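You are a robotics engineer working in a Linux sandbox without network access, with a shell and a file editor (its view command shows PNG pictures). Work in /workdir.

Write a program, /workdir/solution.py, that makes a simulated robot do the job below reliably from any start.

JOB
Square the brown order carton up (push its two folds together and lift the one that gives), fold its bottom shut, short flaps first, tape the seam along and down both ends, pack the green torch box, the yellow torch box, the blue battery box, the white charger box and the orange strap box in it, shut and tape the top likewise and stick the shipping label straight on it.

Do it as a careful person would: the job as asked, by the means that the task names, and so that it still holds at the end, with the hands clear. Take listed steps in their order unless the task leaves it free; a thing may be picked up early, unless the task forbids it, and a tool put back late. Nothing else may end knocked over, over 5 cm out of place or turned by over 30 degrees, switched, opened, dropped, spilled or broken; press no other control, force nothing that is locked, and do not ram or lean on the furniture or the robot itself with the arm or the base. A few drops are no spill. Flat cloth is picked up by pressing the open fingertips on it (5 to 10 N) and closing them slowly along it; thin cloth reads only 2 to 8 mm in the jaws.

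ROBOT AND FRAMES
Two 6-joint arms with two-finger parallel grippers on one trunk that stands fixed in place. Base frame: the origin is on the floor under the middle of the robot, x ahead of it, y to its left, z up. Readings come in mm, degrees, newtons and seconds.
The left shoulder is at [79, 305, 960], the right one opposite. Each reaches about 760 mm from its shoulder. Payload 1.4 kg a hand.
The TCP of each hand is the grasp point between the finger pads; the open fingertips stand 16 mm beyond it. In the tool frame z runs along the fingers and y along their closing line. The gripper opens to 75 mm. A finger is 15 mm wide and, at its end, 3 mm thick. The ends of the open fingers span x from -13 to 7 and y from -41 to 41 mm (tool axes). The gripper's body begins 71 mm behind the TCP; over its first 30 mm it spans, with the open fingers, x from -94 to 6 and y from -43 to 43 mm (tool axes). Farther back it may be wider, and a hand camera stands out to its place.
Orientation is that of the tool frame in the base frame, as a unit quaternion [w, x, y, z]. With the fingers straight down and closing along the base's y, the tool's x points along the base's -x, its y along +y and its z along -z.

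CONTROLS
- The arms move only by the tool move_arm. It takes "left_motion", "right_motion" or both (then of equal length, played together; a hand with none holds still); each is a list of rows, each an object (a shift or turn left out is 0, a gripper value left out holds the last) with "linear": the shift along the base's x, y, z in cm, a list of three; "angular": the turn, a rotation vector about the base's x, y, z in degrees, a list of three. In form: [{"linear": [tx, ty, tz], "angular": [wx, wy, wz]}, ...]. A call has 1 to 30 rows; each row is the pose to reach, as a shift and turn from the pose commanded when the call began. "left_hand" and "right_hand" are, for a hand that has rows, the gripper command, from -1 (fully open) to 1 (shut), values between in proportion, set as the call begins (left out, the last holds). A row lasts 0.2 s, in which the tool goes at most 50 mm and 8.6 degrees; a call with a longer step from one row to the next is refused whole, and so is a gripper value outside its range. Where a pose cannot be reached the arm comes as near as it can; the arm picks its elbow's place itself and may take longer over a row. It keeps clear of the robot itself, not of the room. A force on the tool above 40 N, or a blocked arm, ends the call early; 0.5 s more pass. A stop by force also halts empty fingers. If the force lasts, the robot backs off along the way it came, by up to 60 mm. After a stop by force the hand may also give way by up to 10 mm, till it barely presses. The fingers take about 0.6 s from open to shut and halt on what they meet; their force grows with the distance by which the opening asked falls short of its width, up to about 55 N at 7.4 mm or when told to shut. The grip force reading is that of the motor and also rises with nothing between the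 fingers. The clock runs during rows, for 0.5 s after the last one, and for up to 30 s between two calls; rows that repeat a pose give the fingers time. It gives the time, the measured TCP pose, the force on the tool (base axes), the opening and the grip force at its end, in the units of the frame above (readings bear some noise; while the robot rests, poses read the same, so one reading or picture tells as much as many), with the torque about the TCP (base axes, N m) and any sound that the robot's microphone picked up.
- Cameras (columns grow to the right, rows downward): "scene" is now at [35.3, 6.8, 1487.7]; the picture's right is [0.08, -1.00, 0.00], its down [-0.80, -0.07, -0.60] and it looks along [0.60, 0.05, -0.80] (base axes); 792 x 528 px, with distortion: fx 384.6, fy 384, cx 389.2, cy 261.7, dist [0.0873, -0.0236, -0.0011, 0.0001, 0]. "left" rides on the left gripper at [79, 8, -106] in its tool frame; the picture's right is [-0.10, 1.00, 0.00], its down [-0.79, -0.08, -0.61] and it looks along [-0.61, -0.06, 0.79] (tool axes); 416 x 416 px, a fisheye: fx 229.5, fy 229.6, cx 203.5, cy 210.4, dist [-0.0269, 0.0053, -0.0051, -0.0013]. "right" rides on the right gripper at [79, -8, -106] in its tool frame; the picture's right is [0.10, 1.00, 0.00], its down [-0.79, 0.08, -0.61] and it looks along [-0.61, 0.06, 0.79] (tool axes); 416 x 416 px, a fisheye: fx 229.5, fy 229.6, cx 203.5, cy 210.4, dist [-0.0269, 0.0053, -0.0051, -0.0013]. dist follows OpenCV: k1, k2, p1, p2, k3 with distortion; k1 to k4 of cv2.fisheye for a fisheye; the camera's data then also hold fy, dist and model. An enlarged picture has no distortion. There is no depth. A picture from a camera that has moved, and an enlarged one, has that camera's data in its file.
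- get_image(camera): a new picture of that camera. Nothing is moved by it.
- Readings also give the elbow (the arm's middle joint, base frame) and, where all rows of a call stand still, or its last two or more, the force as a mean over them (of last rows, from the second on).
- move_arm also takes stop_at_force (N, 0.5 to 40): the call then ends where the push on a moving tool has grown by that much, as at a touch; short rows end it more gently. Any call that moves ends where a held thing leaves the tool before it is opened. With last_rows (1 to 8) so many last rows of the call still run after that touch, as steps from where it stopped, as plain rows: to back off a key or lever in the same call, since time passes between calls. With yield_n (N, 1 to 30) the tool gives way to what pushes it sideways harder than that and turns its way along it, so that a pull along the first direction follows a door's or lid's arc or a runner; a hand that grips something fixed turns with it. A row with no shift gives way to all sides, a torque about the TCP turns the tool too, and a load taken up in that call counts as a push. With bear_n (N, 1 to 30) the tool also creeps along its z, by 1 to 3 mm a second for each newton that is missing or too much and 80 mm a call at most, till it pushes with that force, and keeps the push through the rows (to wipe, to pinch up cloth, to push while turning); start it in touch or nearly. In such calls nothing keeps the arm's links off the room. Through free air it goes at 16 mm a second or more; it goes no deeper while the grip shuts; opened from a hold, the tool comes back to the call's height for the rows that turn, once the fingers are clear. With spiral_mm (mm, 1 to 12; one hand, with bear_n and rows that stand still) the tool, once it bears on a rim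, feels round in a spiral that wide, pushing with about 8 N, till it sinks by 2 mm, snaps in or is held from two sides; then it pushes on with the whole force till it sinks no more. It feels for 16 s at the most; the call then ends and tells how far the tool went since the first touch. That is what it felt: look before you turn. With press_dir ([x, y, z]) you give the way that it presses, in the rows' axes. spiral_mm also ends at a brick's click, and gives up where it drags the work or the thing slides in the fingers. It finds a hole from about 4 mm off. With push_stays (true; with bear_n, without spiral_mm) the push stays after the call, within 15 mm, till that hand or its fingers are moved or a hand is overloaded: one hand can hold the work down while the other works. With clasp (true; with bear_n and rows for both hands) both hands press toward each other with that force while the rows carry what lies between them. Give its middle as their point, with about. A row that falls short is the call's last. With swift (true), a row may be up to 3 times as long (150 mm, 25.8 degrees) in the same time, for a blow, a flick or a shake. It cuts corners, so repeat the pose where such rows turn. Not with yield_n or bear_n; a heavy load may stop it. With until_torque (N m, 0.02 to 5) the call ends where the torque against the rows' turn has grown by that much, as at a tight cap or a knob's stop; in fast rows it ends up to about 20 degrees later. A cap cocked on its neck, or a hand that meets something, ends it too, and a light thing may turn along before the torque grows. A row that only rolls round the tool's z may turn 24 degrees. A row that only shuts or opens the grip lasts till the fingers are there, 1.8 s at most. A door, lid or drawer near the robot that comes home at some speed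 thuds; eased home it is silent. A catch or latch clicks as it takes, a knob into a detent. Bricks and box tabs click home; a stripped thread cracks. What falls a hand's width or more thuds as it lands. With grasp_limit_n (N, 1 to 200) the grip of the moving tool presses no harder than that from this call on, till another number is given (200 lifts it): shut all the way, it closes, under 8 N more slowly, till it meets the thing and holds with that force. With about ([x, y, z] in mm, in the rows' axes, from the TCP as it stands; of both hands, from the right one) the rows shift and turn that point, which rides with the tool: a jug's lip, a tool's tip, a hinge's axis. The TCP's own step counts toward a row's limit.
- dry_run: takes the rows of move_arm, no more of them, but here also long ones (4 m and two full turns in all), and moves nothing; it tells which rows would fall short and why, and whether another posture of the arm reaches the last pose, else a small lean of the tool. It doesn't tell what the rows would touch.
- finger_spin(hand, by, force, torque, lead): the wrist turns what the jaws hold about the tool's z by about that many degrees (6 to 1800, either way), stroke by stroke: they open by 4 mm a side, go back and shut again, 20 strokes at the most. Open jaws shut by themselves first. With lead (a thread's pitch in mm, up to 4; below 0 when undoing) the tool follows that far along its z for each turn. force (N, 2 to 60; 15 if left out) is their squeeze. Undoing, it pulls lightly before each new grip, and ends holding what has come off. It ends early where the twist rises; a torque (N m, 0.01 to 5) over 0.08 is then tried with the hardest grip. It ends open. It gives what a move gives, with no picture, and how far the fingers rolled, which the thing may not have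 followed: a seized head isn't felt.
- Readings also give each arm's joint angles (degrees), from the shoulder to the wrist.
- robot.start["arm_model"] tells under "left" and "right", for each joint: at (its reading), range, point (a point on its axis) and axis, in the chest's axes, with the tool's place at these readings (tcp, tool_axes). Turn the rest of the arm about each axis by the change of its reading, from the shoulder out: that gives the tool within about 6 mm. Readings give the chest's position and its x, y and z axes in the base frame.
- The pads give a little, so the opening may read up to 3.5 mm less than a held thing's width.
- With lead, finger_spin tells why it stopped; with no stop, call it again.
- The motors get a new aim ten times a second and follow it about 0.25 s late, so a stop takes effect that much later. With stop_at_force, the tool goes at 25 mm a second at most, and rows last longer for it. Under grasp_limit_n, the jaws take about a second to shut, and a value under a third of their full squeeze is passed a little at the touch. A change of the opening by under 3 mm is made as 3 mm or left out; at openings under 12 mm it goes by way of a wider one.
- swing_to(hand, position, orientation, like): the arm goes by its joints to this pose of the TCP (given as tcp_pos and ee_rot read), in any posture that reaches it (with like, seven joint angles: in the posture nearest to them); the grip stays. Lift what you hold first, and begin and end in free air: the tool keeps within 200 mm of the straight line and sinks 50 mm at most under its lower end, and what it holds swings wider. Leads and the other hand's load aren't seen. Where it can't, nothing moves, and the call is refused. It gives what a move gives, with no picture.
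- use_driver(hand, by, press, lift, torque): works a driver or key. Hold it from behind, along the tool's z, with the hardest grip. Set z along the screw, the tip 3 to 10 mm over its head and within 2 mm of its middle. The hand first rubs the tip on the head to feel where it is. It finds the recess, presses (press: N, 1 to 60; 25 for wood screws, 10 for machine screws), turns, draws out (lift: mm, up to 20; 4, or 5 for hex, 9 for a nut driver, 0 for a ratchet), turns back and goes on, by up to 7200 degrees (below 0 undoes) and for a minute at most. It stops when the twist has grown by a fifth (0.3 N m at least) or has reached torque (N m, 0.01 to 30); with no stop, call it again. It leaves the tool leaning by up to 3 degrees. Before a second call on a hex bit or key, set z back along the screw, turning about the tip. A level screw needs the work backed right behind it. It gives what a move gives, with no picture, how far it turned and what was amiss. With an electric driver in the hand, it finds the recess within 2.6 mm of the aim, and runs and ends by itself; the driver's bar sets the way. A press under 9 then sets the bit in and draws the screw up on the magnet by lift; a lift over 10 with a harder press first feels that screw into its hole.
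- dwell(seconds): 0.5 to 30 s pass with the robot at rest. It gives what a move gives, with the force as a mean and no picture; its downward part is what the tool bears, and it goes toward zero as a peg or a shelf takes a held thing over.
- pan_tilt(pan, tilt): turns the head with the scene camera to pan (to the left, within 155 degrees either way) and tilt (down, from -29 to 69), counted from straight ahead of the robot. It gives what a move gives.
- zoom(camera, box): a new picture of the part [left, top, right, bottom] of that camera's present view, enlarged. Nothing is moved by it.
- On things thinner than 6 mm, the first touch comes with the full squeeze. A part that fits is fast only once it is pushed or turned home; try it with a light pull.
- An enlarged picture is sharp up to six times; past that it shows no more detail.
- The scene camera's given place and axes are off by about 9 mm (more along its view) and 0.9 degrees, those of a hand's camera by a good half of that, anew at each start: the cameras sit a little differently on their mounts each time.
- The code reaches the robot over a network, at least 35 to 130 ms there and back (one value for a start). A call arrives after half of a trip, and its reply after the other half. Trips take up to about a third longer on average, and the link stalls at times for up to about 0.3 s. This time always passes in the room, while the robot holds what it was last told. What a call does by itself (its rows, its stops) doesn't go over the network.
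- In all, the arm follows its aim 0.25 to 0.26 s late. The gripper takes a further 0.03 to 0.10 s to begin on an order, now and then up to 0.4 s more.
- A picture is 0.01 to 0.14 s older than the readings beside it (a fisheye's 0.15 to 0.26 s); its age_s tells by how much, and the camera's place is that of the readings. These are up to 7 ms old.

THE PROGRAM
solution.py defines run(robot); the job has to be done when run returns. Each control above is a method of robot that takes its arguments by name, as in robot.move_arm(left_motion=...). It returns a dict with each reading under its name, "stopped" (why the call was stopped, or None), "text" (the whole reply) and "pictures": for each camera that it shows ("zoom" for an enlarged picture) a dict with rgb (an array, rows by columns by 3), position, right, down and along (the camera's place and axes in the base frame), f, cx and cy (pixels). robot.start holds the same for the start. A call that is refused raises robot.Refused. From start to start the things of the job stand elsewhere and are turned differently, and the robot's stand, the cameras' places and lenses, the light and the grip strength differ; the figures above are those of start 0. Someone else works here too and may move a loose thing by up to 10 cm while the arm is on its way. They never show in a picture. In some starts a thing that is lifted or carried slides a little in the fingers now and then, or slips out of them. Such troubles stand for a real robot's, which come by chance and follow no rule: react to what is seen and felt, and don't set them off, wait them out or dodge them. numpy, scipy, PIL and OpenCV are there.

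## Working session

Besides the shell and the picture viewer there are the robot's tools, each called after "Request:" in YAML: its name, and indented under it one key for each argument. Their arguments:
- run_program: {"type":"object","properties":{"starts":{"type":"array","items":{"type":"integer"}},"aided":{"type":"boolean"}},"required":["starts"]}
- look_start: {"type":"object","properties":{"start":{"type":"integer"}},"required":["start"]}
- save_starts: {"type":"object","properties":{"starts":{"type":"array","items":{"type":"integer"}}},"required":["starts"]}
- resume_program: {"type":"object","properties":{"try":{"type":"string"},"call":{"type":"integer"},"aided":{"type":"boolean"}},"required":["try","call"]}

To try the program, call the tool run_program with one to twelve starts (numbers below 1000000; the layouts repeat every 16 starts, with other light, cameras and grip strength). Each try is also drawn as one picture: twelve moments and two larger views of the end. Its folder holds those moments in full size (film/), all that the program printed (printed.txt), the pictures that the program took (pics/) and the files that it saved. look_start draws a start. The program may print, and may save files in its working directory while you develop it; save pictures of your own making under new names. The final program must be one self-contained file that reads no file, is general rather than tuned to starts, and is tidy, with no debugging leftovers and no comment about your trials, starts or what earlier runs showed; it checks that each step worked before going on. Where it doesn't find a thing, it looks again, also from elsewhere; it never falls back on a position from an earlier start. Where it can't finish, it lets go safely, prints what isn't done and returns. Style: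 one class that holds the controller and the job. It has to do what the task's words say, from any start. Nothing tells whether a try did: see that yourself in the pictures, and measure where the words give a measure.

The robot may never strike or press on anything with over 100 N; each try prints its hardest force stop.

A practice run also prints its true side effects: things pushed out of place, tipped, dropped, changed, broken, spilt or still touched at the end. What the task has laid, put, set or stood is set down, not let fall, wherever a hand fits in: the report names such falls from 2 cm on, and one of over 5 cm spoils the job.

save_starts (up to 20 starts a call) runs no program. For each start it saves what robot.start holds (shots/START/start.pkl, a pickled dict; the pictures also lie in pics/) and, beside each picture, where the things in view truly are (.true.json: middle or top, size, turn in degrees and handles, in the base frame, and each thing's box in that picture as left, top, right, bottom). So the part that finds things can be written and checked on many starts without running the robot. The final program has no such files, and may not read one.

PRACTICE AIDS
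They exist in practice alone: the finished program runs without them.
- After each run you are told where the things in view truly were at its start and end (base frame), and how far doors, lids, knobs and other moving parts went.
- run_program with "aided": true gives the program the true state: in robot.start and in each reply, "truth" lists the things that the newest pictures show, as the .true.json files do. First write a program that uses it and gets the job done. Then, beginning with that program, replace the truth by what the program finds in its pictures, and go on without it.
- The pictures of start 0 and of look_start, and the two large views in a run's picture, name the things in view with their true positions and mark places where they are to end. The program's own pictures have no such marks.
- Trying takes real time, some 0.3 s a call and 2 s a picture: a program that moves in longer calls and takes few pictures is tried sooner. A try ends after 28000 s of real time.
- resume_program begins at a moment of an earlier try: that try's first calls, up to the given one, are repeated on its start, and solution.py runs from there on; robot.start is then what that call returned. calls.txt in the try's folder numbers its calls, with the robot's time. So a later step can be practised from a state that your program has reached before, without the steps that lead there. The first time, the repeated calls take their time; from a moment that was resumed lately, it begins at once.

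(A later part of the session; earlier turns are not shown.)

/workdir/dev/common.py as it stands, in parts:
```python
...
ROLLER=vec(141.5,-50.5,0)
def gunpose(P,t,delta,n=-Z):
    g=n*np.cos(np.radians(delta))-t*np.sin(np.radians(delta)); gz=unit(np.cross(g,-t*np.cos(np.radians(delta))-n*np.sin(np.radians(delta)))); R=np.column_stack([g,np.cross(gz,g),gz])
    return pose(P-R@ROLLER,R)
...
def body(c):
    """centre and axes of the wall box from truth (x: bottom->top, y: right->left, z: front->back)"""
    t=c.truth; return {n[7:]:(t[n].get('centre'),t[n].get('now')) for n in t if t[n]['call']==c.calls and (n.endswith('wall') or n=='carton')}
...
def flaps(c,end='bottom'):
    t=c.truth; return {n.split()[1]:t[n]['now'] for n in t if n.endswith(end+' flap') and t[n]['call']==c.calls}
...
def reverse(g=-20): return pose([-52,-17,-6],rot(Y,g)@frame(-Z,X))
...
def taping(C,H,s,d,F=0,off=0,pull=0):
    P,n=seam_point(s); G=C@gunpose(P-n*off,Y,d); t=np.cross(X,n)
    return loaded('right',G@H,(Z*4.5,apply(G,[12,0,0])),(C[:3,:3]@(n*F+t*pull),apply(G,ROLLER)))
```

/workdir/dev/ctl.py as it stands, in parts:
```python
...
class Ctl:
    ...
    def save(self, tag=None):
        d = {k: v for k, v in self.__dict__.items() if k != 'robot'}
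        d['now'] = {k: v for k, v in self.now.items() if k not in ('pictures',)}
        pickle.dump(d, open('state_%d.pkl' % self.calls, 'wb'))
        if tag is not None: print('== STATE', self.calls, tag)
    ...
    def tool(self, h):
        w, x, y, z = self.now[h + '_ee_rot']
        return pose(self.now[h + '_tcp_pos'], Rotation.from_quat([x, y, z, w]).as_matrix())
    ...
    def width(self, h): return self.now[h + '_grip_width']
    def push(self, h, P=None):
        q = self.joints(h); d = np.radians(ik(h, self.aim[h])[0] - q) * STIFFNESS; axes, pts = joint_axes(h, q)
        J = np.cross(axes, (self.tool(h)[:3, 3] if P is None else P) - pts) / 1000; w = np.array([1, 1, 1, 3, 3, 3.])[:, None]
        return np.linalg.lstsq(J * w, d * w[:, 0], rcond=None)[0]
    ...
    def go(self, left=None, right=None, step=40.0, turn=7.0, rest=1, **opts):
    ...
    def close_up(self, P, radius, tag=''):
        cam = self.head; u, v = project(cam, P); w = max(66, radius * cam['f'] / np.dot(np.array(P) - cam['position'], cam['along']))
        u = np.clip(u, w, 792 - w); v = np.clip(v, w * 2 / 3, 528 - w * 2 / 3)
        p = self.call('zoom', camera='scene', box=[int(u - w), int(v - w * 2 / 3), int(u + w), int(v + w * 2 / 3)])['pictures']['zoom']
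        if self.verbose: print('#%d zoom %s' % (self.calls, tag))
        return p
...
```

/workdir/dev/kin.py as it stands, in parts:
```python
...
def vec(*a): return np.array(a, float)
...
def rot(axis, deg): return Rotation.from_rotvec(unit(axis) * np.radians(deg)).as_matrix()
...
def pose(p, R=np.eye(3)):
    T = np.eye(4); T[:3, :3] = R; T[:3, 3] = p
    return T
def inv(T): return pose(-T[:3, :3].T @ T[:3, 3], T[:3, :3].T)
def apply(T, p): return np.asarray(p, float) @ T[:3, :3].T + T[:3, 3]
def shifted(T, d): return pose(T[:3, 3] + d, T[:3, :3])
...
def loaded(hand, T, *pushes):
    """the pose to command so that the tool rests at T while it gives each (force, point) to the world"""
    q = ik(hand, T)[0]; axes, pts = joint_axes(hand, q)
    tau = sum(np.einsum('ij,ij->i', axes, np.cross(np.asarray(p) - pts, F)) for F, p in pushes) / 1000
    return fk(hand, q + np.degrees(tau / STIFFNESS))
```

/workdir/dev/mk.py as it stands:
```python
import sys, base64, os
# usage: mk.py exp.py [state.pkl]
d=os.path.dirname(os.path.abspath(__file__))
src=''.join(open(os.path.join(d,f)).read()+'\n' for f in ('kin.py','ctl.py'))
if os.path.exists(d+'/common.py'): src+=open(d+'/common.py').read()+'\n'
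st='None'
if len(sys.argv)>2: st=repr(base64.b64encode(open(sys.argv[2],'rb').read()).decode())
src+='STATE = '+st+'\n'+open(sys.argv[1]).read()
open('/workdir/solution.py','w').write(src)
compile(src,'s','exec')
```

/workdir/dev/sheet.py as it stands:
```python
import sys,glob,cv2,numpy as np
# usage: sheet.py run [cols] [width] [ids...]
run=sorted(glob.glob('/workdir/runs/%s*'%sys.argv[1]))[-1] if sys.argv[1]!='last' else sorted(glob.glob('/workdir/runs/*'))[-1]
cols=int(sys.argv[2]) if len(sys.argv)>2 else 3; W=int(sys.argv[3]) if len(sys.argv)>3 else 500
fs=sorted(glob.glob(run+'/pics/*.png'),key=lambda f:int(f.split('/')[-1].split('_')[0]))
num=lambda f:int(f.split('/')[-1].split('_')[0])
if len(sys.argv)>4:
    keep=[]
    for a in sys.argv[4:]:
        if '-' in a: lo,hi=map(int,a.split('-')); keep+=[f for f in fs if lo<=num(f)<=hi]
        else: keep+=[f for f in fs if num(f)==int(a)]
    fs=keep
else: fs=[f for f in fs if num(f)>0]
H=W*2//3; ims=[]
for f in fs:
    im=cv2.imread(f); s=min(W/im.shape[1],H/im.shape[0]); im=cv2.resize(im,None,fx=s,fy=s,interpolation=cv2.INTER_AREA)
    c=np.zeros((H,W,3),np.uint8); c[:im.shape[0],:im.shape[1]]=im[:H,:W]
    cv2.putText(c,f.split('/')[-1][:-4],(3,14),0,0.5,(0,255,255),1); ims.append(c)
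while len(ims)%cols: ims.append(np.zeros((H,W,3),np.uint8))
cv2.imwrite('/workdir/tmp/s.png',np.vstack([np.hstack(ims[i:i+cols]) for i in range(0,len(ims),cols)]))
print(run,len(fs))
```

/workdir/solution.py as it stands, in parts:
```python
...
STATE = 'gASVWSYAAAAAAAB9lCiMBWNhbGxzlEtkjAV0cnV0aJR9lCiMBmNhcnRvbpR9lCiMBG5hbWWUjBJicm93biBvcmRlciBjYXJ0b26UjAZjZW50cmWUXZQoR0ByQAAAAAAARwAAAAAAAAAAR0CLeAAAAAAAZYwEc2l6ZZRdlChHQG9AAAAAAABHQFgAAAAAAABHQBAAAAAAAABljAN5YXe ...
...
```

```bash
cd /workdir; cat > dev/e21.py <<'E'
def run(robot):
    c=Ctl(robot,STATE); c.verbose=False
    C=pose([383.5+6,-3,929],rot(Z,-3)); H=reverse(-20); at=lambda *a,**k: taping(C,H,*a,**k)
    def see(t,P=None,r=200):
        G=c.tool('right')@inv(H); Q=apply(G,ROLLER); c.close_up(vec(383,-60,940) if P is None else P,r); b=body(c); g=c.truth['red tape gun']
        print('>>',c.calls,t,'roller',apply(inv(C),Q),'gun',G[:3,3],g['centre'],g['yaw'],g['tilt'],sorted(flaps(c).items())[:2],b.get(''),c.push('right',Q)-Z*4.5)
    def on(y,z,d,F):
        G=C@gunpose(vec(0,y,z),Y,d)
        return loaded('right',G@H,(Z*4.5,apply(G,[12,0,0])),(C[:3,:3]@vec(*F),apply(G,ROLLER)))
    c.go(right=[on(-135,12,-25,(0,3,0)),on(-125,17,-22,(0,2,0))],step=8); see('over')
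    c.go(right=[on(-110,15,-18,(0,2,-2))],step=8); see('-110')
    c.go(right=[on(-90,15,-12,(0,2,-4))],step=8); see('-90')
    c.go(right=[on(-50,15,-5,(0,2,-5))],step=8); see('-50')
    c.go(right=[on(-10,15,0,(0,2,-5))],step=8); see('-10')
    c.save()
E
python3 dev/mk.py dev/e21.py runs/051_start9/state_107.pkl
```

```text
(no output)
```

Request:
resume_program:
  try: "051_start9"
  call: 107
  aided: true

```text
start 9: the program ran to its end; ended at 202 s after 10 calls; force stops 0; side effects: od gun is still touched; od carton left bottom is still touched; od carton front bottom is still touched; od carton back bottom is still touched; picture: runs/052_start9/film.png
truly, at the start (base frame, mm): brown order carton middle [399.0, 126.0, 742.0], turned -87.0 degrees; green torch box middle [551.0, 375.0, 776.0], turned -128.0 degrees; brown order carton inside top [357.0, 124.0, 833.0], turned -87.0 degrees; yellow torch box middle [480.0, 431.0, 776.0], turned -128.0 degrees; blue battery box middle [450.0, 521.0, 759.0], turned -128.0 degrees; white charger box middle [385.0, 440.0, 765.0], turned -128.0 degrees; orange strap box middle [363.0, 524.0, 760.0], turned -128.0 degrees; shipping label middle [488.0, -412.0, 823.0], turned -83.0 degrees; brown order carton back bottom flap middle [314.0, -58.0, 752.0], turned to 0.0 degrees (shut 90.0, open 0.0); brown order carton front bottom flap middle [305.0, 122.0, 742.0], turned to 0.0 degrees (shut 90.0, open 0.0); brown order carton back wall middle [407.0, -54.0, 752.0], turned to 178.0 degrees (shut 90.0, open 0.0); brown order carton left bottom flap middle [308.0, 157.0, 749.0], turned to 0.0 degrees (shut 90.0, open 0.0); order board middle [457.0, 449.0, 744.0], turned -128.0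 degrees; brown order carton left wall middle [397.0, 161.0, 749.0], turned to 2.0 degrees (shut 90.0, open 0.0); brown order carton back top flap middle [501.0, -49.0, 752.0], turned to 0.0 degrees (shut 90.0, open 0.0); brown order carton left top flap middle [487.0, 165.0, 749.0], turned to 0.0 degrees (shut 90.0, open 0.0)
truly, at the end (base frame, mm): brown order carton middle [292.0, 0.0, 879.0], turned -93.0 degrees; green torch box middle [551.0, 375.0, 776.0], turned -128.0 degrees; yellow torch box middle [480.0, 431.0, 776.0], turned -128.0 degrees; blue battery box middle [450.0, 521.0, 759.0], turned -128.0 degrees; white charger box middle [385.0, 440.0, 765.0], turned -128.0 degrees; orange strap box middle [363.0, 524.0, 760.0], turned -128.0 degrees; shipping label middle [488.0, -412.0, 823.0], turned -83.0 degrees; brown order carton left bottom flap middle [389.0, 79.0, 922.0], turned to 90.2 degrees (shut 90.0, open 0.0); brown order carton front bottom flap middle [337.0, -3.0, 933.0], turned to 81.9 degrees (shut 90.0, open 0.0); red tape gun middle [380.0, -44.0, 1088.0], turned 106.0 degrees; brown order carton left wall middle [390.0, 125.0, 878.0], turned to 91.8 degrees (shut 90.0, open 0.0); brown order carton back bottom flap middle [430.0, -1.0, 927.0], turned to 89.7 degrees (shut 90.0, open 0.0); brown order carton back wall middle [476.0, -4.0, 878.0], turned to 88.2 degrees (shut 90.0, open 0.0); brown order carton right bottom flap middle [378.0, -83.0, 923.0], turned to 89.7 degrees (shut 90.0, open 0.0); brown order carton left top flap middle [390.0, 125.0, 788.0], turned to -0.0 degrees (shut 90.0, open 0.0); brown order carton front top flap middle [296.0, -1.0, 785.0], turned to 5.9 degrees (shut 90.0, open 0.0)
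truly, parts that move: brown order carton back bottom flap turns from 90 (shut) to 0 (open) degrees: 0 at the start, 0 to 89.8 on the way, 89.7 at the end; brown order carton front bottom flap turns from 90 (shut) to 0 (open) degrees: 0 at the start, 0 to 81.9 on the way, 81.9 at the end; brown order carton back wall turns from 90 (shut) to 0 (open) degrees: 178 at the start, 88 to 178 on the way, 88.2 at the end; brown order carton left bottom flap turns from 90 (shut) to 0 (open) degrees: 0 at the start, 0 to 90.2 on the way, 90.2 at the end; brown order carton left wall turns from 90 (shut) to 0 (open) degrees: 2 at the start, 2 to 92 on the way, 91.8 at the end; brown order carton back top flap turns from 90 (shut) to 0 (open) degrees: 0 at the start, 0 to 0 on the way, 0 at the end; brown order carton left top flap turns from 90 (shut) to 0 (open) degrees: 0 at the start, 0 to 0 on the way, -0 at the end; brown order carton right bottom flap turns from 90 (shut) to 0 (open) degrees: 89.7 at the start, 89.7 to 89.7 on the way, 89.7 at the end
>> 109 over roller [   1.2 -108.5   30.1] gun [ 379.7 -215.8 1067. ] [371.0, -215.0, 1067.0] 91.0 90 [('back', 89.4), ('front', 81.4)] ([292.0, 0.0, 879.0], None) [-0.5 -0.8 -0.5]
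>> 111 -110 roller [ -0.6 -96.4  23.3] gun [ 379.4 -195.5 1067.6] [372.0, -195.0, 1067.0] 93.0 89 [('back', 89.4), ('front', 81.4)] ([292.0, 0.0, 879.0], None) [ 0.  -0.  -2.6]
>> 113 -90 roller [ -0.9 -71.   22.9] gun [ 381.1 -158.9 1075.7] [374.0, -158.0, 1075.0] 94.0 89 [('back', 89.4), ('front', 81.5)] ([292.0, 0.0, 879.0], None) [-0.2 -0.4 -4. ]
   ! ['heard: snap']
>> 115 -50 roller [ -1.4 -27.6  23.2] gun [ 383.6 -101.5 1084.6] [377.0, -100.0, 1084.0] 99.0 89 [('back', 89.6), ('front', 81.7)] ([292.0, 0.0, 879.0], None) [ 0.3  0.1 -5.5]
>> 117 -10 roller [-0.6 19.7 24.1] gun [ 386.5  -45.4 1089.9] [380.0, -44.0, 1088.0] 106.0 88 [('back', 89.7), ('front', 81.9)] ([292.0, 0.0, 879.0], None) [ 0.3 -0.  -5.5]
```

```bash
cd /workdir; python3 dev/sheet.py last 2 800; ls runs/052_start9/pics
```

```text
/workdir/runs/052_start9 6
140_zoom.json
140_zoom.png
142_zoom.json
142_zoom.png
144_zoom.json
144_zoom.png
146_zoom.json
146_zoom.png
149_zoom.json
149_zoom.png
151_zoom.json
151_zoom.png
```

View /workdir/tmp/s.png

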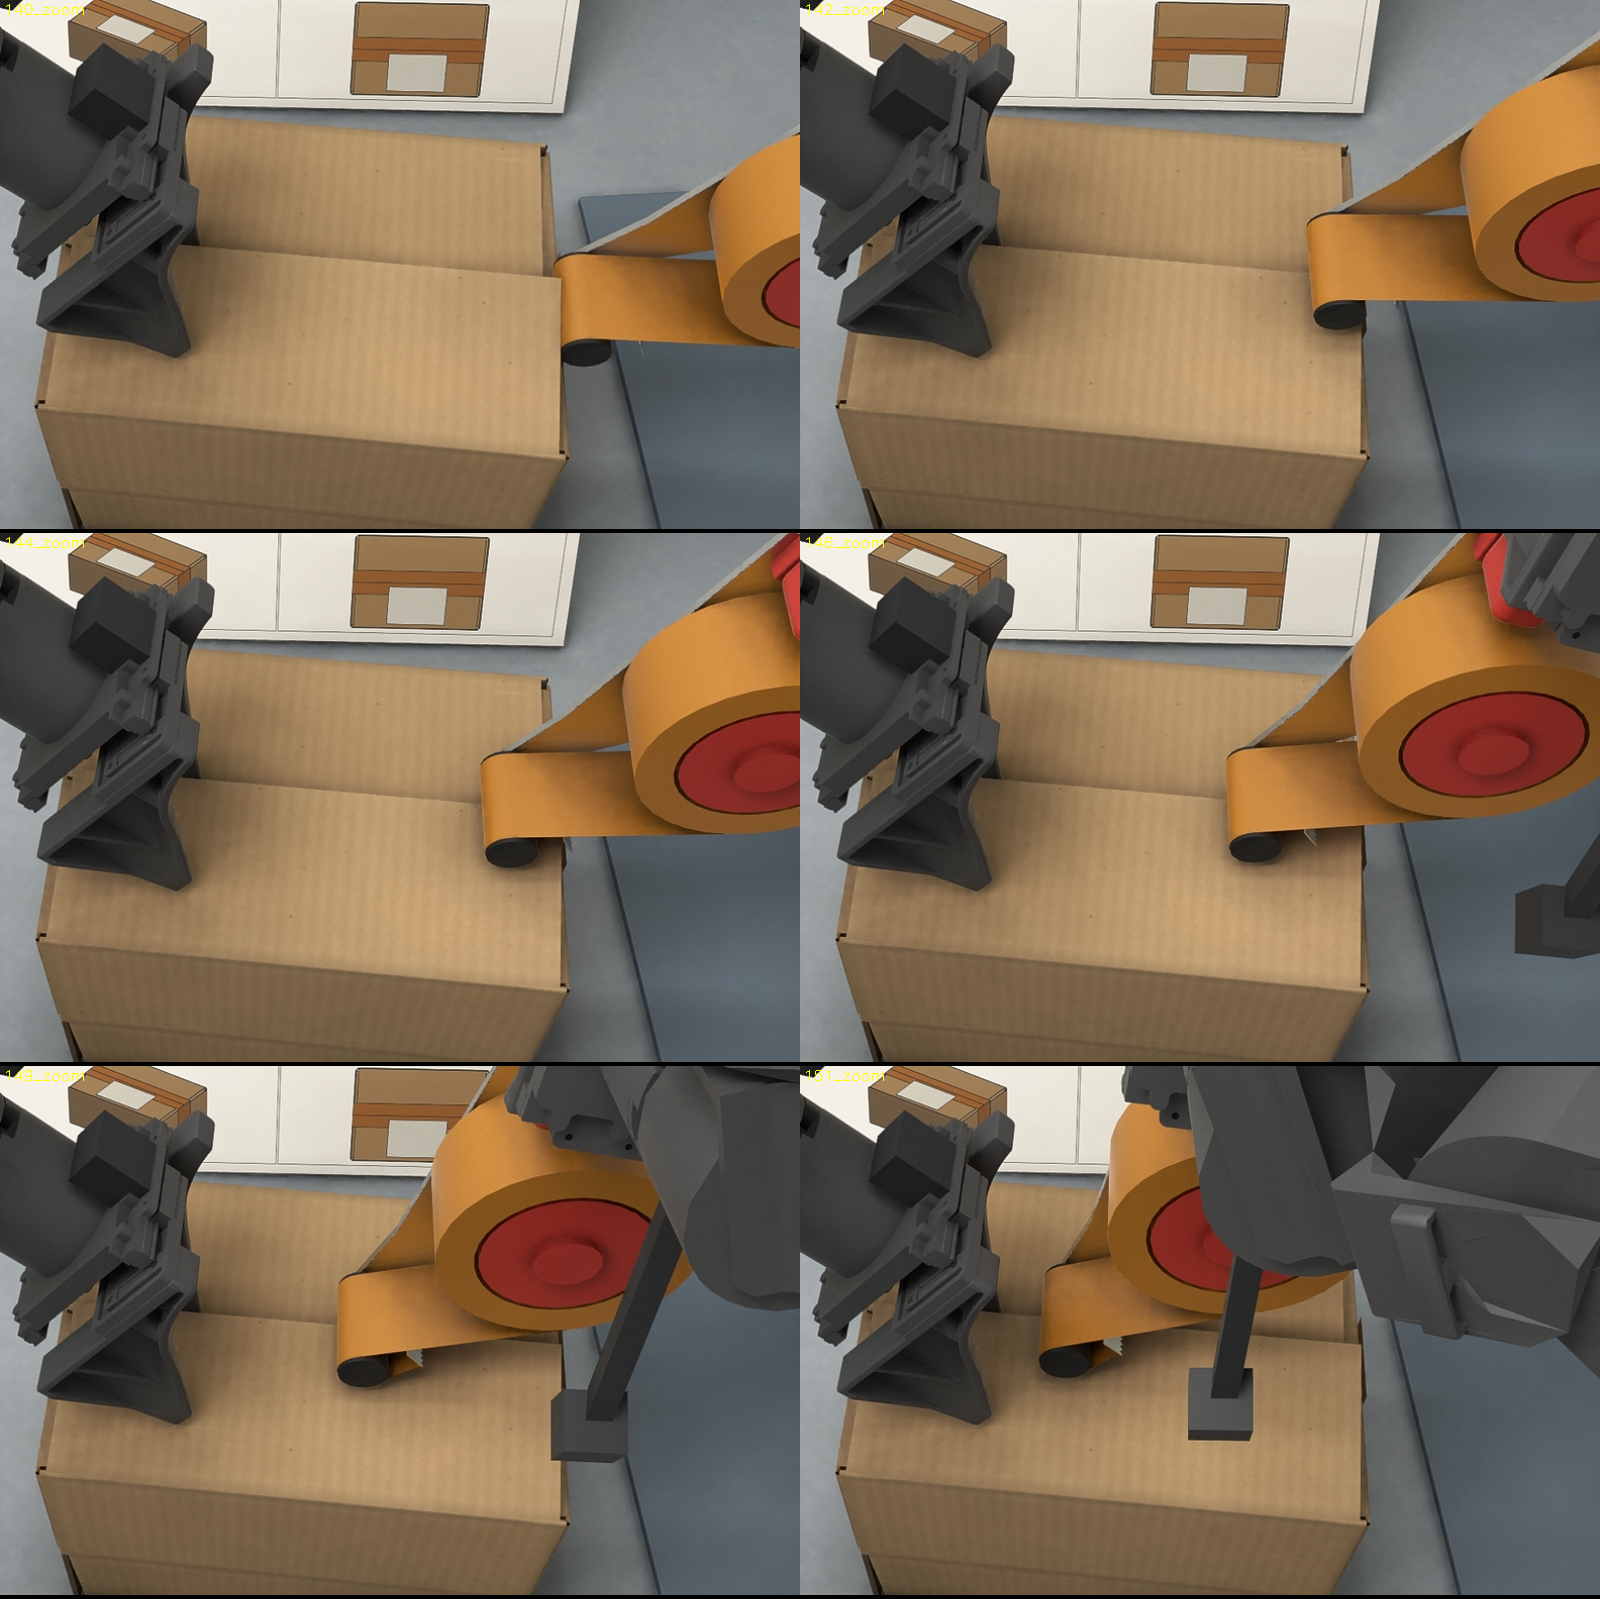

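```bash
cd /workdir; cat > dev/e21.py <<'E'
def run(robot):
    c=Ctl(robot,STATE); c.verbose=False
    C=pose([383.5+6,-3,929],rot(Z,-3)); H=reverse(-20); at=lambda *a,**k: taping(C,H,*a,**k)
    def see(t,P=None,r=200):
        G=c.tool('right')@inv(H); Q=apply(G,ROLLER); c.close_up(vec(383,-60,940) if P is None else P,r); b=body(c); g=c.truth['red tape gun']
        print('>>',c.calls,t,'roller',apply(inv(C),Q),'gun',G[:3,3],g['centre'],g['yaw'],g['tilt'],sorted(flaps(c).items())[:2],b.get(''),c.push('right',Q)-Z*4.5)
    def on(y,z,d,F):
        G=C@gunpose(vec(0,y,z),Y,d)
        return loaded('right',G@H,(Z*4.5,apply(G,[12,0,0])),(C[:3,:3]@vec(*F),apply(G,ROLLER)))
    def L():
        T=inv(C)@c.tool('left'); w=c.width('left')/2+2; print('  L',apply(T,[5,w,16]),apply(T,[5,-w,16]),c.push('left'))
    L()
    A=c.aim['left']; mid=apply(c.tool('left'),[5,0,16]); R=rot(Y,-4)
    c.go(left=shifted(pose(mid+R@(A[:3,3]-mid),R@A[:3,:3]),-Z*5),grip={'left':28},rest=4); L(); see('narrow')
    c.go(right=[on(-135,8,-25,(0,3,0)),on(-127,12,-22,(0,2,-1))],step=8); see('over')
    c.go(right=[on(-118,12,-18,(0,2,-4))],step=8); see('-118')
    c.go(right=[on(-100,12,-12,(0,2,-7))],step=8); see('-100')
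    c.go(right=[on(-60,12,-5,(0,2,-8))],step=8); see('-60')
    c.go(right=[on(-20,12,0,(0,2,-8))],step=8); see('-20')
    c.save()
E
python3 dev/mk.py dev/e21.py runs/051_start9/state_107.pkl
```

```text
(no output)
```

Request:
resume_program:
  try: "051_start9"
  call: 107
  aided: true

```text
start 9: the program ran to its end; ended at 204 s after 12 calls; force stops 0; side effects: od gun is still touched; od carton front bottom is still touched; od carton back bottom is still touched; picture: runs/053_start9/film.png
truly, at the start (base frame, mm): brown order carton middle [399.0, 126.0, 742.0], turned -87.0 degrees; green torch box middle [551.0, 375.0, 776.0], turned -128.0 degrees; brown order carton inside top [357.0, 124.0, 833.0], turned -87.0 degrees; yellow torch box middle [480.0, 431.0, 776.0], turned -128.0 degrees; blue battery box middle [450.0, 521.0, 759.0], turned -128.0 degrees; white charger box middle [385.0, 440.0, 765.0], turned -128.0 degrees; orange strap box middle [363.0, 524.0, 760.0], turned -128.0 degrees; shipping label middle [488.0, -412.0, 823.0], turned -83.0 degrees; brown order carton back bottom flap middle [314.0, -58.0, 752.0], turned to 0.0 degrees (shut 90.0, open 0.0); brown order carton front bottom flap middle [305.0, 122.0, 742.0], turned to 0.0 degrees (shut 90.0, open 0.0); brown order carton back wall middle [407.0, -54.0, 752.0], turned to 178.0 degrees (shut 90.0, open 0.0); brown order carton left bottom flap middle [308.0, 157.0, 749.0], turned to 0.0 degrees (shut 90.0, open 0.0); order board middle [457.0, 449.0, 744.0], turned -128.0 degrees; brown order carton left wall middle [397.0, 161.0, 749.0], turned to 2.0 degrees (shut 90.0, open 0.0); brown order carton back top flap middle [501.0, -49.0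, 752.0], turned to 0.0 degrees (shut 90.0, open 0.0); brown order carton left top flap middle [487.0, 165.0, 749.0], turned to 0.0 degrees (shut 90.0, open 0.0)
truly, at the end (base frame, mm): brown order carton middle [283.0, 0.0, 877.0], turned -93.0 degrees; green torch box middle [551.0, 375.0, 776.0], turned -128.0 degrees; brown order carton inside top [375.0, -4.0, 920.0], turned -93.0 degrees; yellow torch box middle [480.0, 431.0, 776.0], turned -128.0 degrees; blue battery box middle [450.0, 521.0, 759.0], turned -128.0 degrees; white charger box middle [385.0, 440.0, 765.0], turned -128.0 degrees; orange strap box middle [363.0, 524.0, 760.0], turned -128.0 degrees; brown order carton left bottom flap middle [380.0, 79.0, 923.0], turned to 89.3 degrees (shut 90.0, open 0.0); brown order carton front bottom flap middle [328.0, -2.0, 934.0], turned to 79.3 degrees (shut 90.0, open 0.0); red tape gun middle [372.0, -140.0, 1082.0], turned -102.0 degrees; brown order carton back bottom flap middle [423.0, -2.0, 939.0], turned to 74.0 degrees (shut 90.0, open 0.0); brown order carton left wall middle [382.0, 125.0, 878.0], turned to 91.5 degrees (shut 90.0, open 0.0); brown order carton back wall middle [467.0, -4.0, 879.0], turned to 88.5 degrees (shut 90.0, open 0.0); brown order carton right bottom flap middle [369.0, -83.0, 923.0], turned to 89.5 degrees (shut 90.0, open 0.0); brown order carton left top flap middle [382.0, 125.0, 788.0], turned to -0.0 degrees (shut 90.0, open 0.0); brown order carton front top flap middle [292.0, 0.0, 784.0], turned to 10.6 degrees (shut 90.0, open 0.0)
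truly, parts that move: brown order carton back bottom flap turns from 90 (shut) to 0 (open) degrees: 0 at the start, 0 to 89.7 on the way, 74 at the end; brown order carton front bottom flap turns from 90 (shut) to 0 (open) degrees: 0 at the start, 0 to 81.5 on the way, 79.3 at the end; brown order carton back wall turns from 90 (shut) to 0 (open) degrees: 178 at the start, 88.1 to 178 on the way, 88.5 at the end; brown order carton left bottom flap turns from 90 (shut) to 0 (open) degrees: 0 at the start, 0 to 90 on the way, 89.3 at the end; brown order carton left wall turns from 90 (shut) to 0 (open) degrees: 2 at the start, 2 to 91.9 on the way, 91.5 at the end; brown order carton back top flap turns from 90 (shut) to 0 (open) degrees: 0 at the start, 0 to 0 on the way, 0 at the end; brown order carton left top flap turns from 90 (shut) to 0 (open) degrees: 0 at the start, 0 to 0 on the way, -0 at the end; brown order carton right bottom flap turns from 90 (shut) to 0 (open) degrees: 89.7 at the start, 89.4 to 89.7 on the way, 89.5 at the end
  L [-3.8 63.5 -6.4] [-64.2  62.4   2.5] [  1.   -1.  -14.8]
  L [-16.2  61.2   4.1] [-50.   60.2   7.3] [  3.3  -4.4 -20. ]
>> 109 narrow roller [  -7.6 -130.9    5.1] gun [ 370.5 -240.9 1038.9] [363.0, -243.0, 1038.0] 91.0 89 [('back', 73.9), ('front', 78.4)] ([280.0, 0.0, 877.0], None) [-0.7  3.4  0.2]
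>> 111 over roller [  -3.9 -132.6    4.9] gun [ 374.6 -232.9 1048. ] [367.0, -234.0, 1047.0] 94.0 88 [('back', 73.9), ('front', 78.9)] ([282.0, 0.0, 877.0], None) [-0.1  1.2 -0.6]
>> 113 -118 roller [  -2.1 -132.8    3.6] gun [ 375.5 -222.1 1055.3] [369.0, -223.0, 1055.0] 94.0 88 [('back', 73.9), ('front', 79.1)] ([283.0, 0.0, 877.0], None) [ 0.3  2.4 -4.4]
>> 115 -100 roller [   0.3 -133.     2.8] gun [ 376.8 -203.  1066.1] [370.0, -204.0, 1067.0] 97.0 89 [('back', 73.9), ('front', 79.2)] ([283.0, 0.0, 877.0], None) [ 0.3  3.7 -8.4]
>> 117 -60 roller [   1.2 -132.1    3.6] gun [ 378.5 -170.2 1078.6] [372.0, -173.0, 1078.0] -110.0 89 [('back', 73.9), ('front', 79.3)] ([283.0, 0.0, 877.0], None) [ -0.5   5.5 -10.5]
>> 119 -20 roller [  -6.9 -128.     4. ] gun [ 377.  -136.3 1083.1] [372.0, -140.0, 1082.0] -102.0 89 [('back', 74.0), ('front', 79.3)] ([283.0, 0.0, 877.0], None) [ -0.8   6.4 -10.2]
```

```bash
cd /workdir; python3 dev/sheet.py last 3 600
```

```text
/workdir/runs/053_start9 7
```

View /workdir/tmp/s.png

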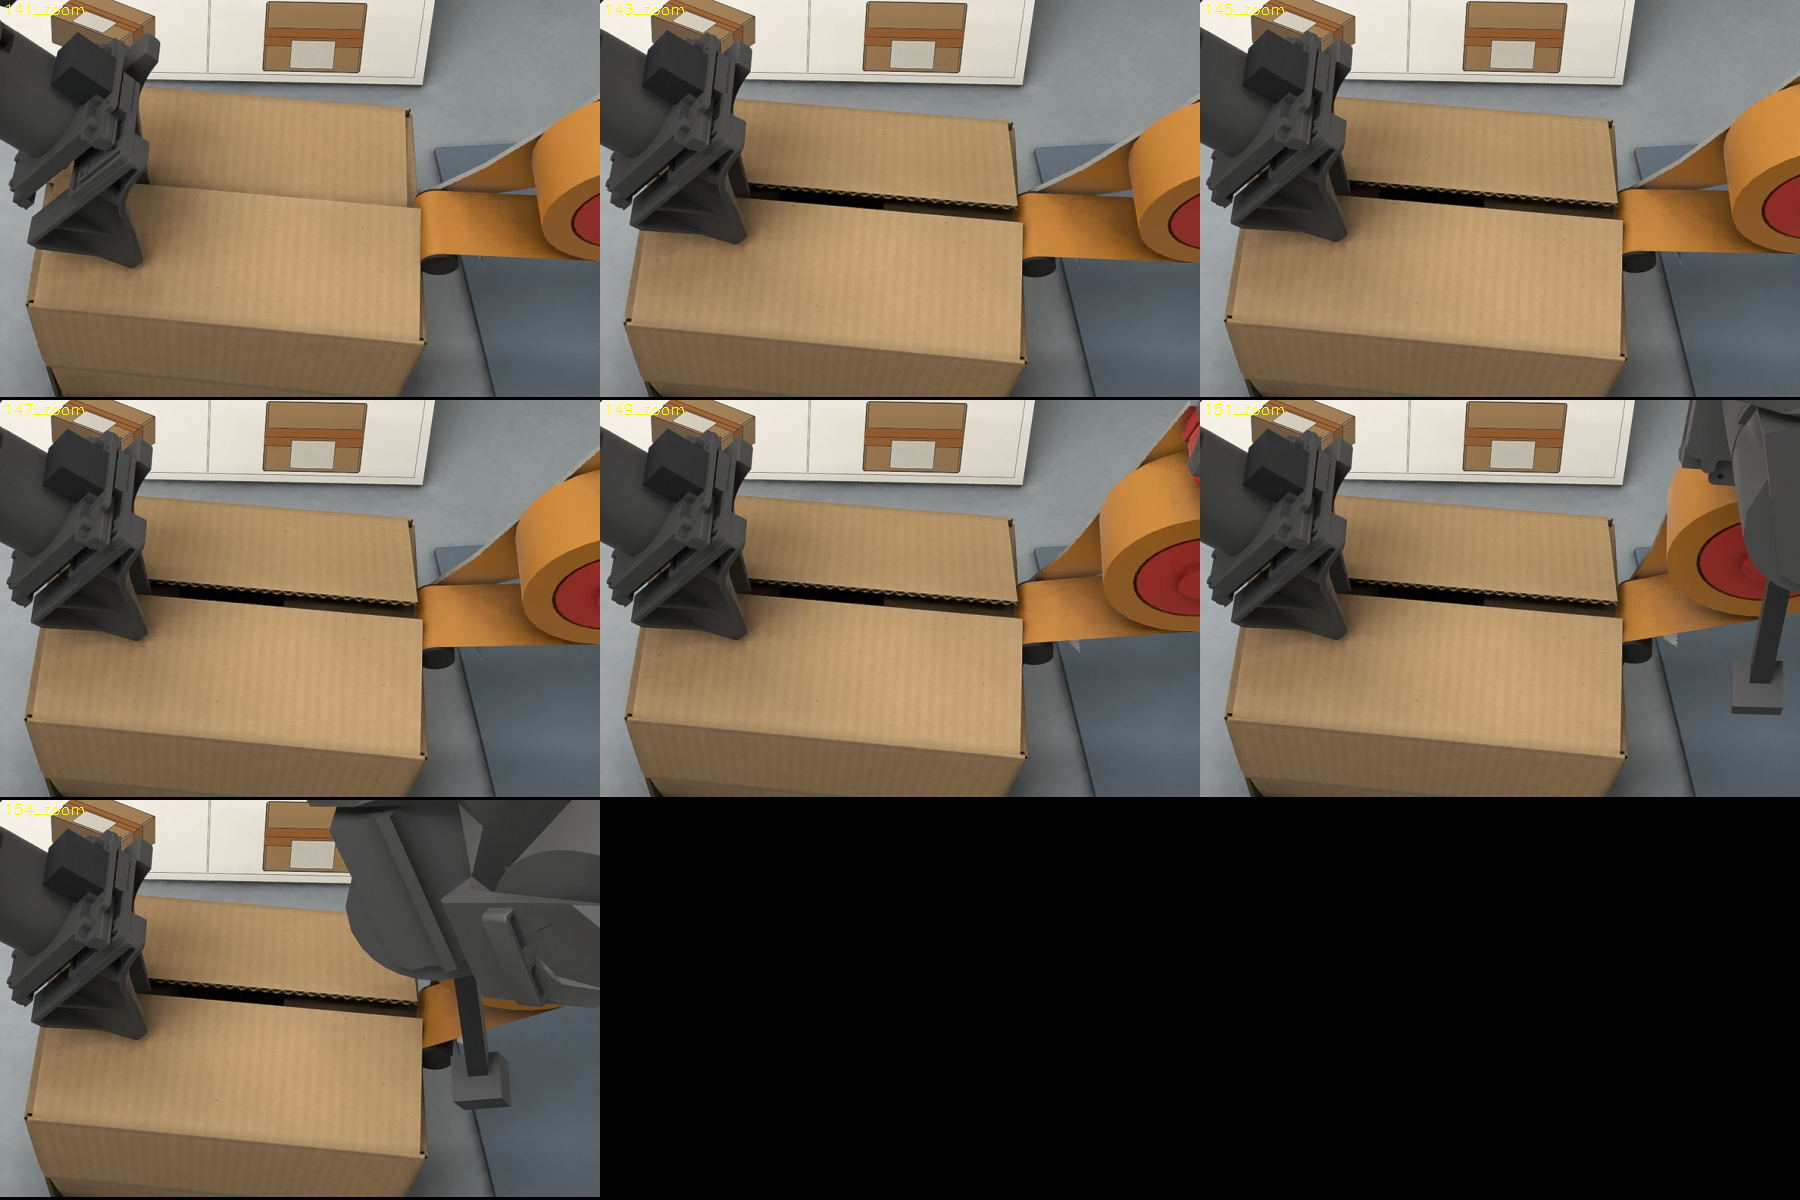

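```bash
cd /workdir; cat runs/050_start9/printed.txt | cut -c1-260; cat dev/e19.py; cat runs/050_start9/calls.txt | sed -n 66,101p | tr '\n' ';'; cat dev/geo.py
```

```text
>> 69 begin [('back', -1.5), ('front', -0.9), ('left', 56.6), ('right', 57.8)] ([375.0, 124.0, 879.0], 87.9) ([287.0, -3.0, 879.0], None) -88.0 [-0.3 -0.2  0.5] [-0.1  0.5 -0.6]
>> 72 flat [('back', -1.5), ('front', -0.9), ('left', 95.3), ('right', 96.4)] ([375.0, 124.0, 879.0], 87.9) ([287.0, -3.0, 879.0], None) -88.0 [-0.  -1.9 -5.5] [ 0.6  0.5 -4.9]
>> 74 rolled [('back', -1.3), ('front', 48.0), ('left', 94.1), ('right', 95.1)] ([400.0, 123.0, 879.0], 92.0) ([302.0, -2.0, 882.0], None) -93.0 [ 0.4  1.8 -8.6] [-2.   0.5 -3.6]
>> 77 far [('back', 90.3), ('front', 49.4), ('left', 93.9), ('right', 90.0)] ([403.0, 124.0, 877.0], 92.0) ([304.0, -1.0, 879.0], None) -93.0 [-0.5  1.9 -7.8] [ -2.3   1.2 -10. ]
>> 79 out [('back', 90.3), ('front', 18.5), ('left', 90.0), ('right', 90.0)] ([392.0, 124.0, 878.0], 92.0) ([293.0, 0.0, 879.0], None) -93.0 [ 0.3 -3.4 -0.7] [ -0.8   1.9 -11.8]
>> 81 near [('back', 90.3), ('front', 81.5), ('left', 90.0), ('right', 90.0)] ([391.0, 124.0, 878.0], 92.0) ([292.0, 0.0, 879.0], None) -93.0 [  0.9  -1.  -14.7] [ -0.6   1.9 -11.9]
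>> 83 held [('back', 89.9), ('front', 81.6), ('left', 90.0), ('right', 89.7)] ([391.0, 125.0, 878.0], 92.0) ([292.0, 0.0, 879.0], None) -93.0 [  1.   -1.  -14.7] [ 0.1  0.1 -0.1]
== STATE 83 shut
[ 335.3 -390.1  777. ]
     T red tape gun {'centre': [332.0, -391.0, 777.0], 'size': [307.0, 125.0, 58.0], 'yaw': -83.0, 'tilt': 0, 'foot_top_z': [748.0, 806.0], 'handles': [[304.0, -301.0, 777.0]]}
     T red tape gun {'centre': [331.0, -391.0, 777.0], 'size': [307.0, 125.0, 58.0], 'yaw': -83.0, 'tilt': 0, 'foot_top_z': [748.0, 806.0], 'handles': [[303.0, -301.0, 777.0]]}
21.8
     T red tape gun {'centre': [329.0, -391.0, 899.0], 'size': [307.0, 125.0, 58.0], 'yaw': -84.0, 'tilt': 0, 'foot_top_z': [869.0, 929.0], 'handles': [[302.0, -300.0, 899.0]]}
100
def run(robot):
    c=Ctl(robot,STATE); c.verbose=False
    C=pose([379,-3,927],rot(Z,2)); RC=C[:3,:3]
    def see(t):
        c.close_up(vec(380,0,930),260); b=body(c); print('>>',c.calls,t,sorted(flaps(c).items()),b.get('left wall'),b.get(''),c.truth['carton']['yaw'],c.push('left'),c.push('right'))
    c.go(left=shifted(c.aim['left'],vec(0,90,50)),right=shifted(c.aim['right'],vec(0,-90,40)))
    shut(c,927,see); c.save('shut')
    G=gun_truth(c); B=pose([416,-350,777],rot(Z,7))
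    take(c,G@NORMAL); G2=B@pose([-85,-30,0],rot(Z,-90))
    c.go(right=[carried(shifted(G,Z*115),NORMAL)],step=15); c.go(right=[carried(shifted(G2,Z*115),NORMAL)])
    c.go(right=[carried(shifted(G2,Z*10),NORMAL),shifted(G2@NORMAL,-Z*2)],step=10,rest=2); c.grip(right=60)
    c.go(right=shifted(c.aim['right'],Z*90)); c.close_up(G2[:3,3],250); print(G2[:3,3]); c.tell('gun')
    g=c.truth['red tape gun']; yaw=g['yaw'] if g['yaw']<0 else g['yaw']-180
    G=pose(g['centre'],rot(Z,yaw)); H=reverse()
    take(c,G@H); c.close_up(G[:3,3],250); c.tell('gun'); print(c.width('right'))
    c.go(right=carried(shifted(G,Z*120),H),step=15); c.close_up(G[:3,3],250); c.tell('gun')
    c.save(); print(c.calls)
66 105.5 s dwell;67 105.5 s zoom;68 106.9 s move_arm;69 107.0 s zoom;70 111.2 s move_arm;71 115.5 s move_arm;72 115.6 s zoom;73 120.3 s move_arm;74 120.4 s zoom;75 124.4 s move_arm;76 129.2 s move_arm;77 129.2 s zoom;78 133.2 s move_arm;79 133.2 s zoom;80 138.4 s move_arm;81 138.5 s zoom;82 141.1 s move_arm;83 141.1 s zoom;84 144.9 s move_arm;85 146.2 s move_arm;86 147.8 s move_arm;87 149.8 s move_arm;88 152.3 s move_arm;89 155.5 s move_arm;90 159.2 s move_arm;91 161.7 s move_arm;92 163.0 s move_arm;93 163.1 s zoom;94 169.7 s move_arm;95 171.0 s move_arm;96 172.6 s move_arm;97 174.7 s move_arm;98 174.8 s zoom;99 177.5 s move_arm;100 177.6 s zoom;# dev-only dense collision model
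def _hand_points(w):
    P=[]; L=[]
    def add(name,p): p=np.array(p,float).reshape(-1,3); P.append(p); L.extend([name]*len(p))
    for s in (1,-1):
        for z in np.arange(16,-68,-4.0):
            back=np.interp(z,[-68,-55,-38,16],[-93,-93,-50,-5]); t=np.interp(z,[-68,-55,-15,16],[24,24,6,3])
            xs=np.linspace(back,7,max(3,int((7-back)/5)))
            add('tip' if z>0 else 'finger',[[x,s*(w/2+y),z] for x in xs for y in (0,t)])
    def box(name,lo,hi,st=6):
        g=[np.linspace(a,b,max(2,int((b-a)/st)+1)) for a,b in zip(lo,hi)]; p=np.stack(np.meshgrid(*g,indexing='ij'),-1).reshape(-1,3)
        add(name,p[((p==lo)|(p==hi)).any(1)])
    box('rail',[-94,-43,-95],[6,43,-71]); box('camera',[70,-23,-133],[100,23,-103]); box('bracket',[-16,-12,-124],[70,12,-112]); box('cube',[-105,-15,-128],[-72,15,-98])
    add('motor',[[-44+30*np.cos(a),30*np.sin(a),z] for a in np.arange(0,6.28,0.25) for z in np.arange(-95,-200,-7)])
    return np.vstack(P),np.array(L)
_HP={}
def hand_cloud(h,T,w):
    k=int(round(w))
    if k not in _HP: _HP[k]=_hand_points(k)
    P,L=_HP[k]; P=apply(T,P); q=ik(h,T)[0]; pts,_=chain(h,q); ax,_=joint_axes(h,q)
    ring=np.array([[np.cos(a),np.sin(a)] for a in np.arange(0,6.28,0.4)])
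    def tube(a,b,r):
        F=frame(b-a,[0.3,0.5,0.8]); return np.vstack([a+(b-a)*t+r*ring@F[:,:2].T for t in np.linspace(0,1,max(2,int(np.linalg.norm(b-a)/10)))])
    j5=tube(pts[3]-ax[4]*95*(-SIDE[h]),pts[3]+ax[4]*30*(-SIDE[h]),32); link=tube(pts[2],pts[3],35); j4=tube(pts[2]-ax[3]*40,pts[2]+ax[3]*40,35); fore=tube(pts[1],pts[2],45)
    ex=[('j5',j5),('link',link),('j4',j4),('fore',fore)]
    return np.vstack([P]+[p for _,p in ex]),np.concatenate([L]+[[n]*len(p) for n,p in ex])
def box_dist(P,T,half):
    d=np.abs(apply(inv(T),P))-half
    return np.linalg.norm(np.maximum(d,0),axis=1)+np.minimum(d.max(1),0)
def carton_boxes(C,near=0,far=0,left=0,right=0,height=186):
    """C at the crease plane"""
    o={'body':(C@pose([0,0,-height/2]),vec(92,127,height/2))}
    for n,a,turn,d,half in (('near',near,0,90,123),('far',far,180,90,123),('left',left,-90,125,87),('right',right,90,125,87)):
        if a is None: continue
        o[n]=(C@pose([0,0,0],rot(Z,turn))@pose([-d,0,2 if half>100 else 0],rot(Y,a))@pose([0,0,45]),vec(2,half,45))
    return o
def clearance(h,T,w,obs,skip=()):
    P,L=hand_cloud(h,T,w); out=[]
    for n,(B,half) in obs.items():
        d=box_dist(P,B,half)
        for a,b in skip:
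            if b==n: d=np.where(L==a,999,d)
        i=d.argmin(); out.append((round(float(d[i])),str(L[i]),n))
    i=P[:,2].argmin(); out.append((round(float(P[i,2]-740)),str(L[i]),'table'))
    return sorted(out)
```

```bash
cd /workdir; python3 - <<'E'
s=open('dev/e21.py').read()
a=s.index("    A=c.aim['left']"); b=s.index("    c.go(right=[on(-135")
s=s[:a]+"""    c.go(left=shifted(c.aim['left'],X*22),rest=3,step=8); L(); see('shift')
    c.go(left=shifted(c.aim['left'],-Z*4),grip={'left':44},rest=3); L(); see('narrow')
"""+s[b:]
s=s.replace("383.5+6","383.5+3")
open('dev/e21.py','w').write(s)
E
python3 dev/mk.py dev/e21.py runs/051_start9/state_107.pkl
```

```text
(no output)
```

Request:
resume_program:
  try: "051_start9"
  call: 107
  aided: true

```text
start 9: the program ran to its end; ended at 205 s after 14 calls; force stops 0; side effects: od gun is still touched; od carton front bottom is still touched; od carton back bottom is still touched; picture: runs/054_start9/film.png
truly, at the start (base frame, mm): brown order carton middle [399.0, 126.0, 742.0], turned -87.0 degrees; green torch box middle [551.0, 375.0, 776.0], turned -128.0 degrees; brown order carton inside top [357.0, 124.0, 833.0], turned -87.0 degrees; yellow torch box middle [480.0, 431.0, 776.0], turned -128.0 degrees; blue battery box middle [450.0, 521.0, 759.0], turned -128.0 degrees; white charger box middle [385.0, 440.0, 765.0], turned -128.0 degrees; orange strap box middle [363.0, 524.0, 760.0], turned -128.0 degrees; shipping label middle [488.0, -412.0, 823.0], turned -83.0 degrees; brown order carton back bottom flap middle [314.0, -58.0, 752.0], turned to 0.0 degrees (shut 90.0, open 0.0); brown order carton front bottom flap middle [305.0, 122.0, 742.0], turned to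 0.0 degrees (shut 90.0, open 0.0); brown order carton back wall middle [407.0, -54.0, 752.0], turned to 178.0 degrees (shut 90.0, open 0.0); brown order carton left bottom flap middle [308.0, 157.0, 749.0], turned to 0.0 degrees (shut 90.0, open 0.0); order board middle [457.0, 449.0, 744.0], turned -128.0 degrees; brown order carton left wall middle [397.0, 161.0, 749.0], turned to 2.0 degrees (shut 90.0, open 0.0); brown order carton back top flap middle [501.0, -49.0, 752.0], turned to 0.0 degrees (shut 90.0, open 0.0); brown order carton left top flap middle [487.0, 165.0, 749.0], turned to 0.0 degrees (shut 90.0, open 0.0)
truly, at the end (base frame, mm): brown order carton middle [297.0, 0.0, 879.0], turned -92.0 degrees; green torch box middle [551.0, 375.0, 776.0], turned -128.0 degrees; brown order carton inside top [389.0, -3.0, 920.0], turned -92.0 degrees; yellow torch box middle [480.0, 431.0, 776.0], turned -128.0 degrees; blue battery box middle [450.0, 521.0, 759.0], turned -128.0 degrees; white charger box middle [385.0, 440.0, 765.0], turned -128.0 degrees; orange strap box middle [363.0, 524.0, 760.0], turned -128.0 degrees; brown order carton left bottom flap middle [392.0, 79.0, 923.0], turned to 89.6 degrees (shut 90.0, open 0.0); brown order carton front bottom flap middle [342.0, -2.0, 935.0], turned to 79.5 degrees (shut 90.0, open 0.0); red tape gun middle [369.0, -140.0, 1083.0], turned -102.0 degrees; brown order carton left wall middle [392.0, 125.0, 878.0], turned to 90.7 degrees (shut 90.0, open 0.0); brown order carton back bottom flap middle [435.0, -2.0, 930.0], turned to 85.8 degrees (shut 90.0, open 0.0); brown order carton back wall middle [481.0, -3.0, 878.0], turned to 89.3 degrees (shut 90.0, open 0.0); brown order carton right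 bottom flap middle [386.0, -83.0, 923.0], turned to 89.5 degrees (shut 90.0, open 0.0); brown order carton left top flap middle [392.0, 125.0, 788.0], turned to -0.0 degrees (shut 90.0, open 0.0); brown order carton front top flap middle [300.0, 0.0, 785.0], turned to 4.5 degrees (shut 90.0, open 0.0)
truly, parts that move: brown order carton back bottom flap turns from 90 (shut) to 0 (open) degrees: 0 at the start, 0 to 89.7 on the way, 85.8 at the end; brown order carton front bottom flap turns from 90 (shut) to 0 (open) degrees: 0 at the start, 0 to 81.5 on the way, 79.5 at the end; brown order carton back wall turns from 90 (shut) to 0 (open) degrees: 178 at the start, 88.1 to 178 on the way, 89.3 at the end; brown order carton left bottom flap turns from 90 (shut) to 0 (open) degrees: 0 at the start, 0 to 91.4 on the way, 89.6 at the end; brown order carton left wall turns from 90 (shut) to 0 (open) degrees: 2 at the start, 2 to 91.9 on the way, 90.7 at the end; brown order carton back top flap turns from 90 (shut) to 0 (open) degrees: 0 at the start, 0 to 0 on the way, 0 at the end; brown order carton left top flap turns from 90 (shut) to 0 (open) degrees: 0 at the start, 0 to 0 on the way, -0 at the end; brown order carton right bottom flap turns from 90 (shut) to 0 (open) degrees: 89.7 at the start, 89.4 to 89.7 on the way, 89.5 at the end
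  L [-0.8 63.7 -6.4] [-61.2  62.6   2.5] [  1.   -1.  -14.8]
  L [ 7.5 64.  -8.2] [-52.3  63.4   3.2] [  2.4  -0.3 -14.2]
>> 109 shift roller [  -1.9 -131.8    6.4] gun [ 371.4 -242.2 1040. ] [364.0, -245.0, 1040.0] 90.0 90 [('back', 89.3), ('front', 80.9)] ([301.0, -1.0, 879.0], None) [-1.   3.3  0.4]
  L [ 2.4 63.8 -4.1] [-45.5  63.    5.8] [  2.5  -2.  -17.1]
>> 111 narrow roller [  -2.2 -131.2    7.1] gun [ 371.5 -241.8 1040.5] [364.0, -244.0, 1040.0] 90.0 90 [('back', 85.6), ('front', 79.2)] ([297.0, 0.0, 879.0], None) [-1.   3.2  0.4]
>> 113 over roller [   0.4 -132.6    8.5] gun [ 374.2 -232.8 1051.7] [366.0, -234.0, 1051.0] 92.0 88 [('back', 85.6), ('front', 79.3)] ([297.0, 0.0, 879.0], None) [-0.4  1.4 -0.8]
>> 115 -118 roller [  -1.3 -133.3    3.5] gun [ 372.9 -222.1 1055.5] [365.0, -223.0, 1055.0] 95.0 88 [('back', 85.6), ('front', 79.3)] ([297.0, 0.0, 879.0], None) [ 0.1  2.3 -4.2]
>> 117 -100 roller [  -0.5 -133.3    3. ] gun [ 373.3 -202.8 1066.5] [367.0, -204.0, 1067.0] 100.0 88 [('back', 85.6), ('front', 79.3)] ([297.0, 0.0, 879.0], None) [ 0.4  3.7 -8.4]
>> 119 -60 roller [   0.7 -132.4    3.7] gun [ 375.  -170.3 1078.7] [369.0, -173.0, 1079.0] -111.0 88 [('back', 85.7), ('front', 79.4)] ([297.0, 0.0, 879.0], None) [ -0.2   5.4 -10.8]
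>> 121 -20 roller [  -6.  -128.     4.3] gun [ 374.4 -136.3 1083.4] [369.0, -140.0, 1083.0] -102.0 89 [('back', 85.8), ('front', 79.5)] ([297.0, 0.0, 879.0], None) [ -0.7   6.4 -10.3]
```

```bash
cd /workdir; python3 dev/sheet.py last 3 600
```

```text
/workdir/runs/054_start9 8
```

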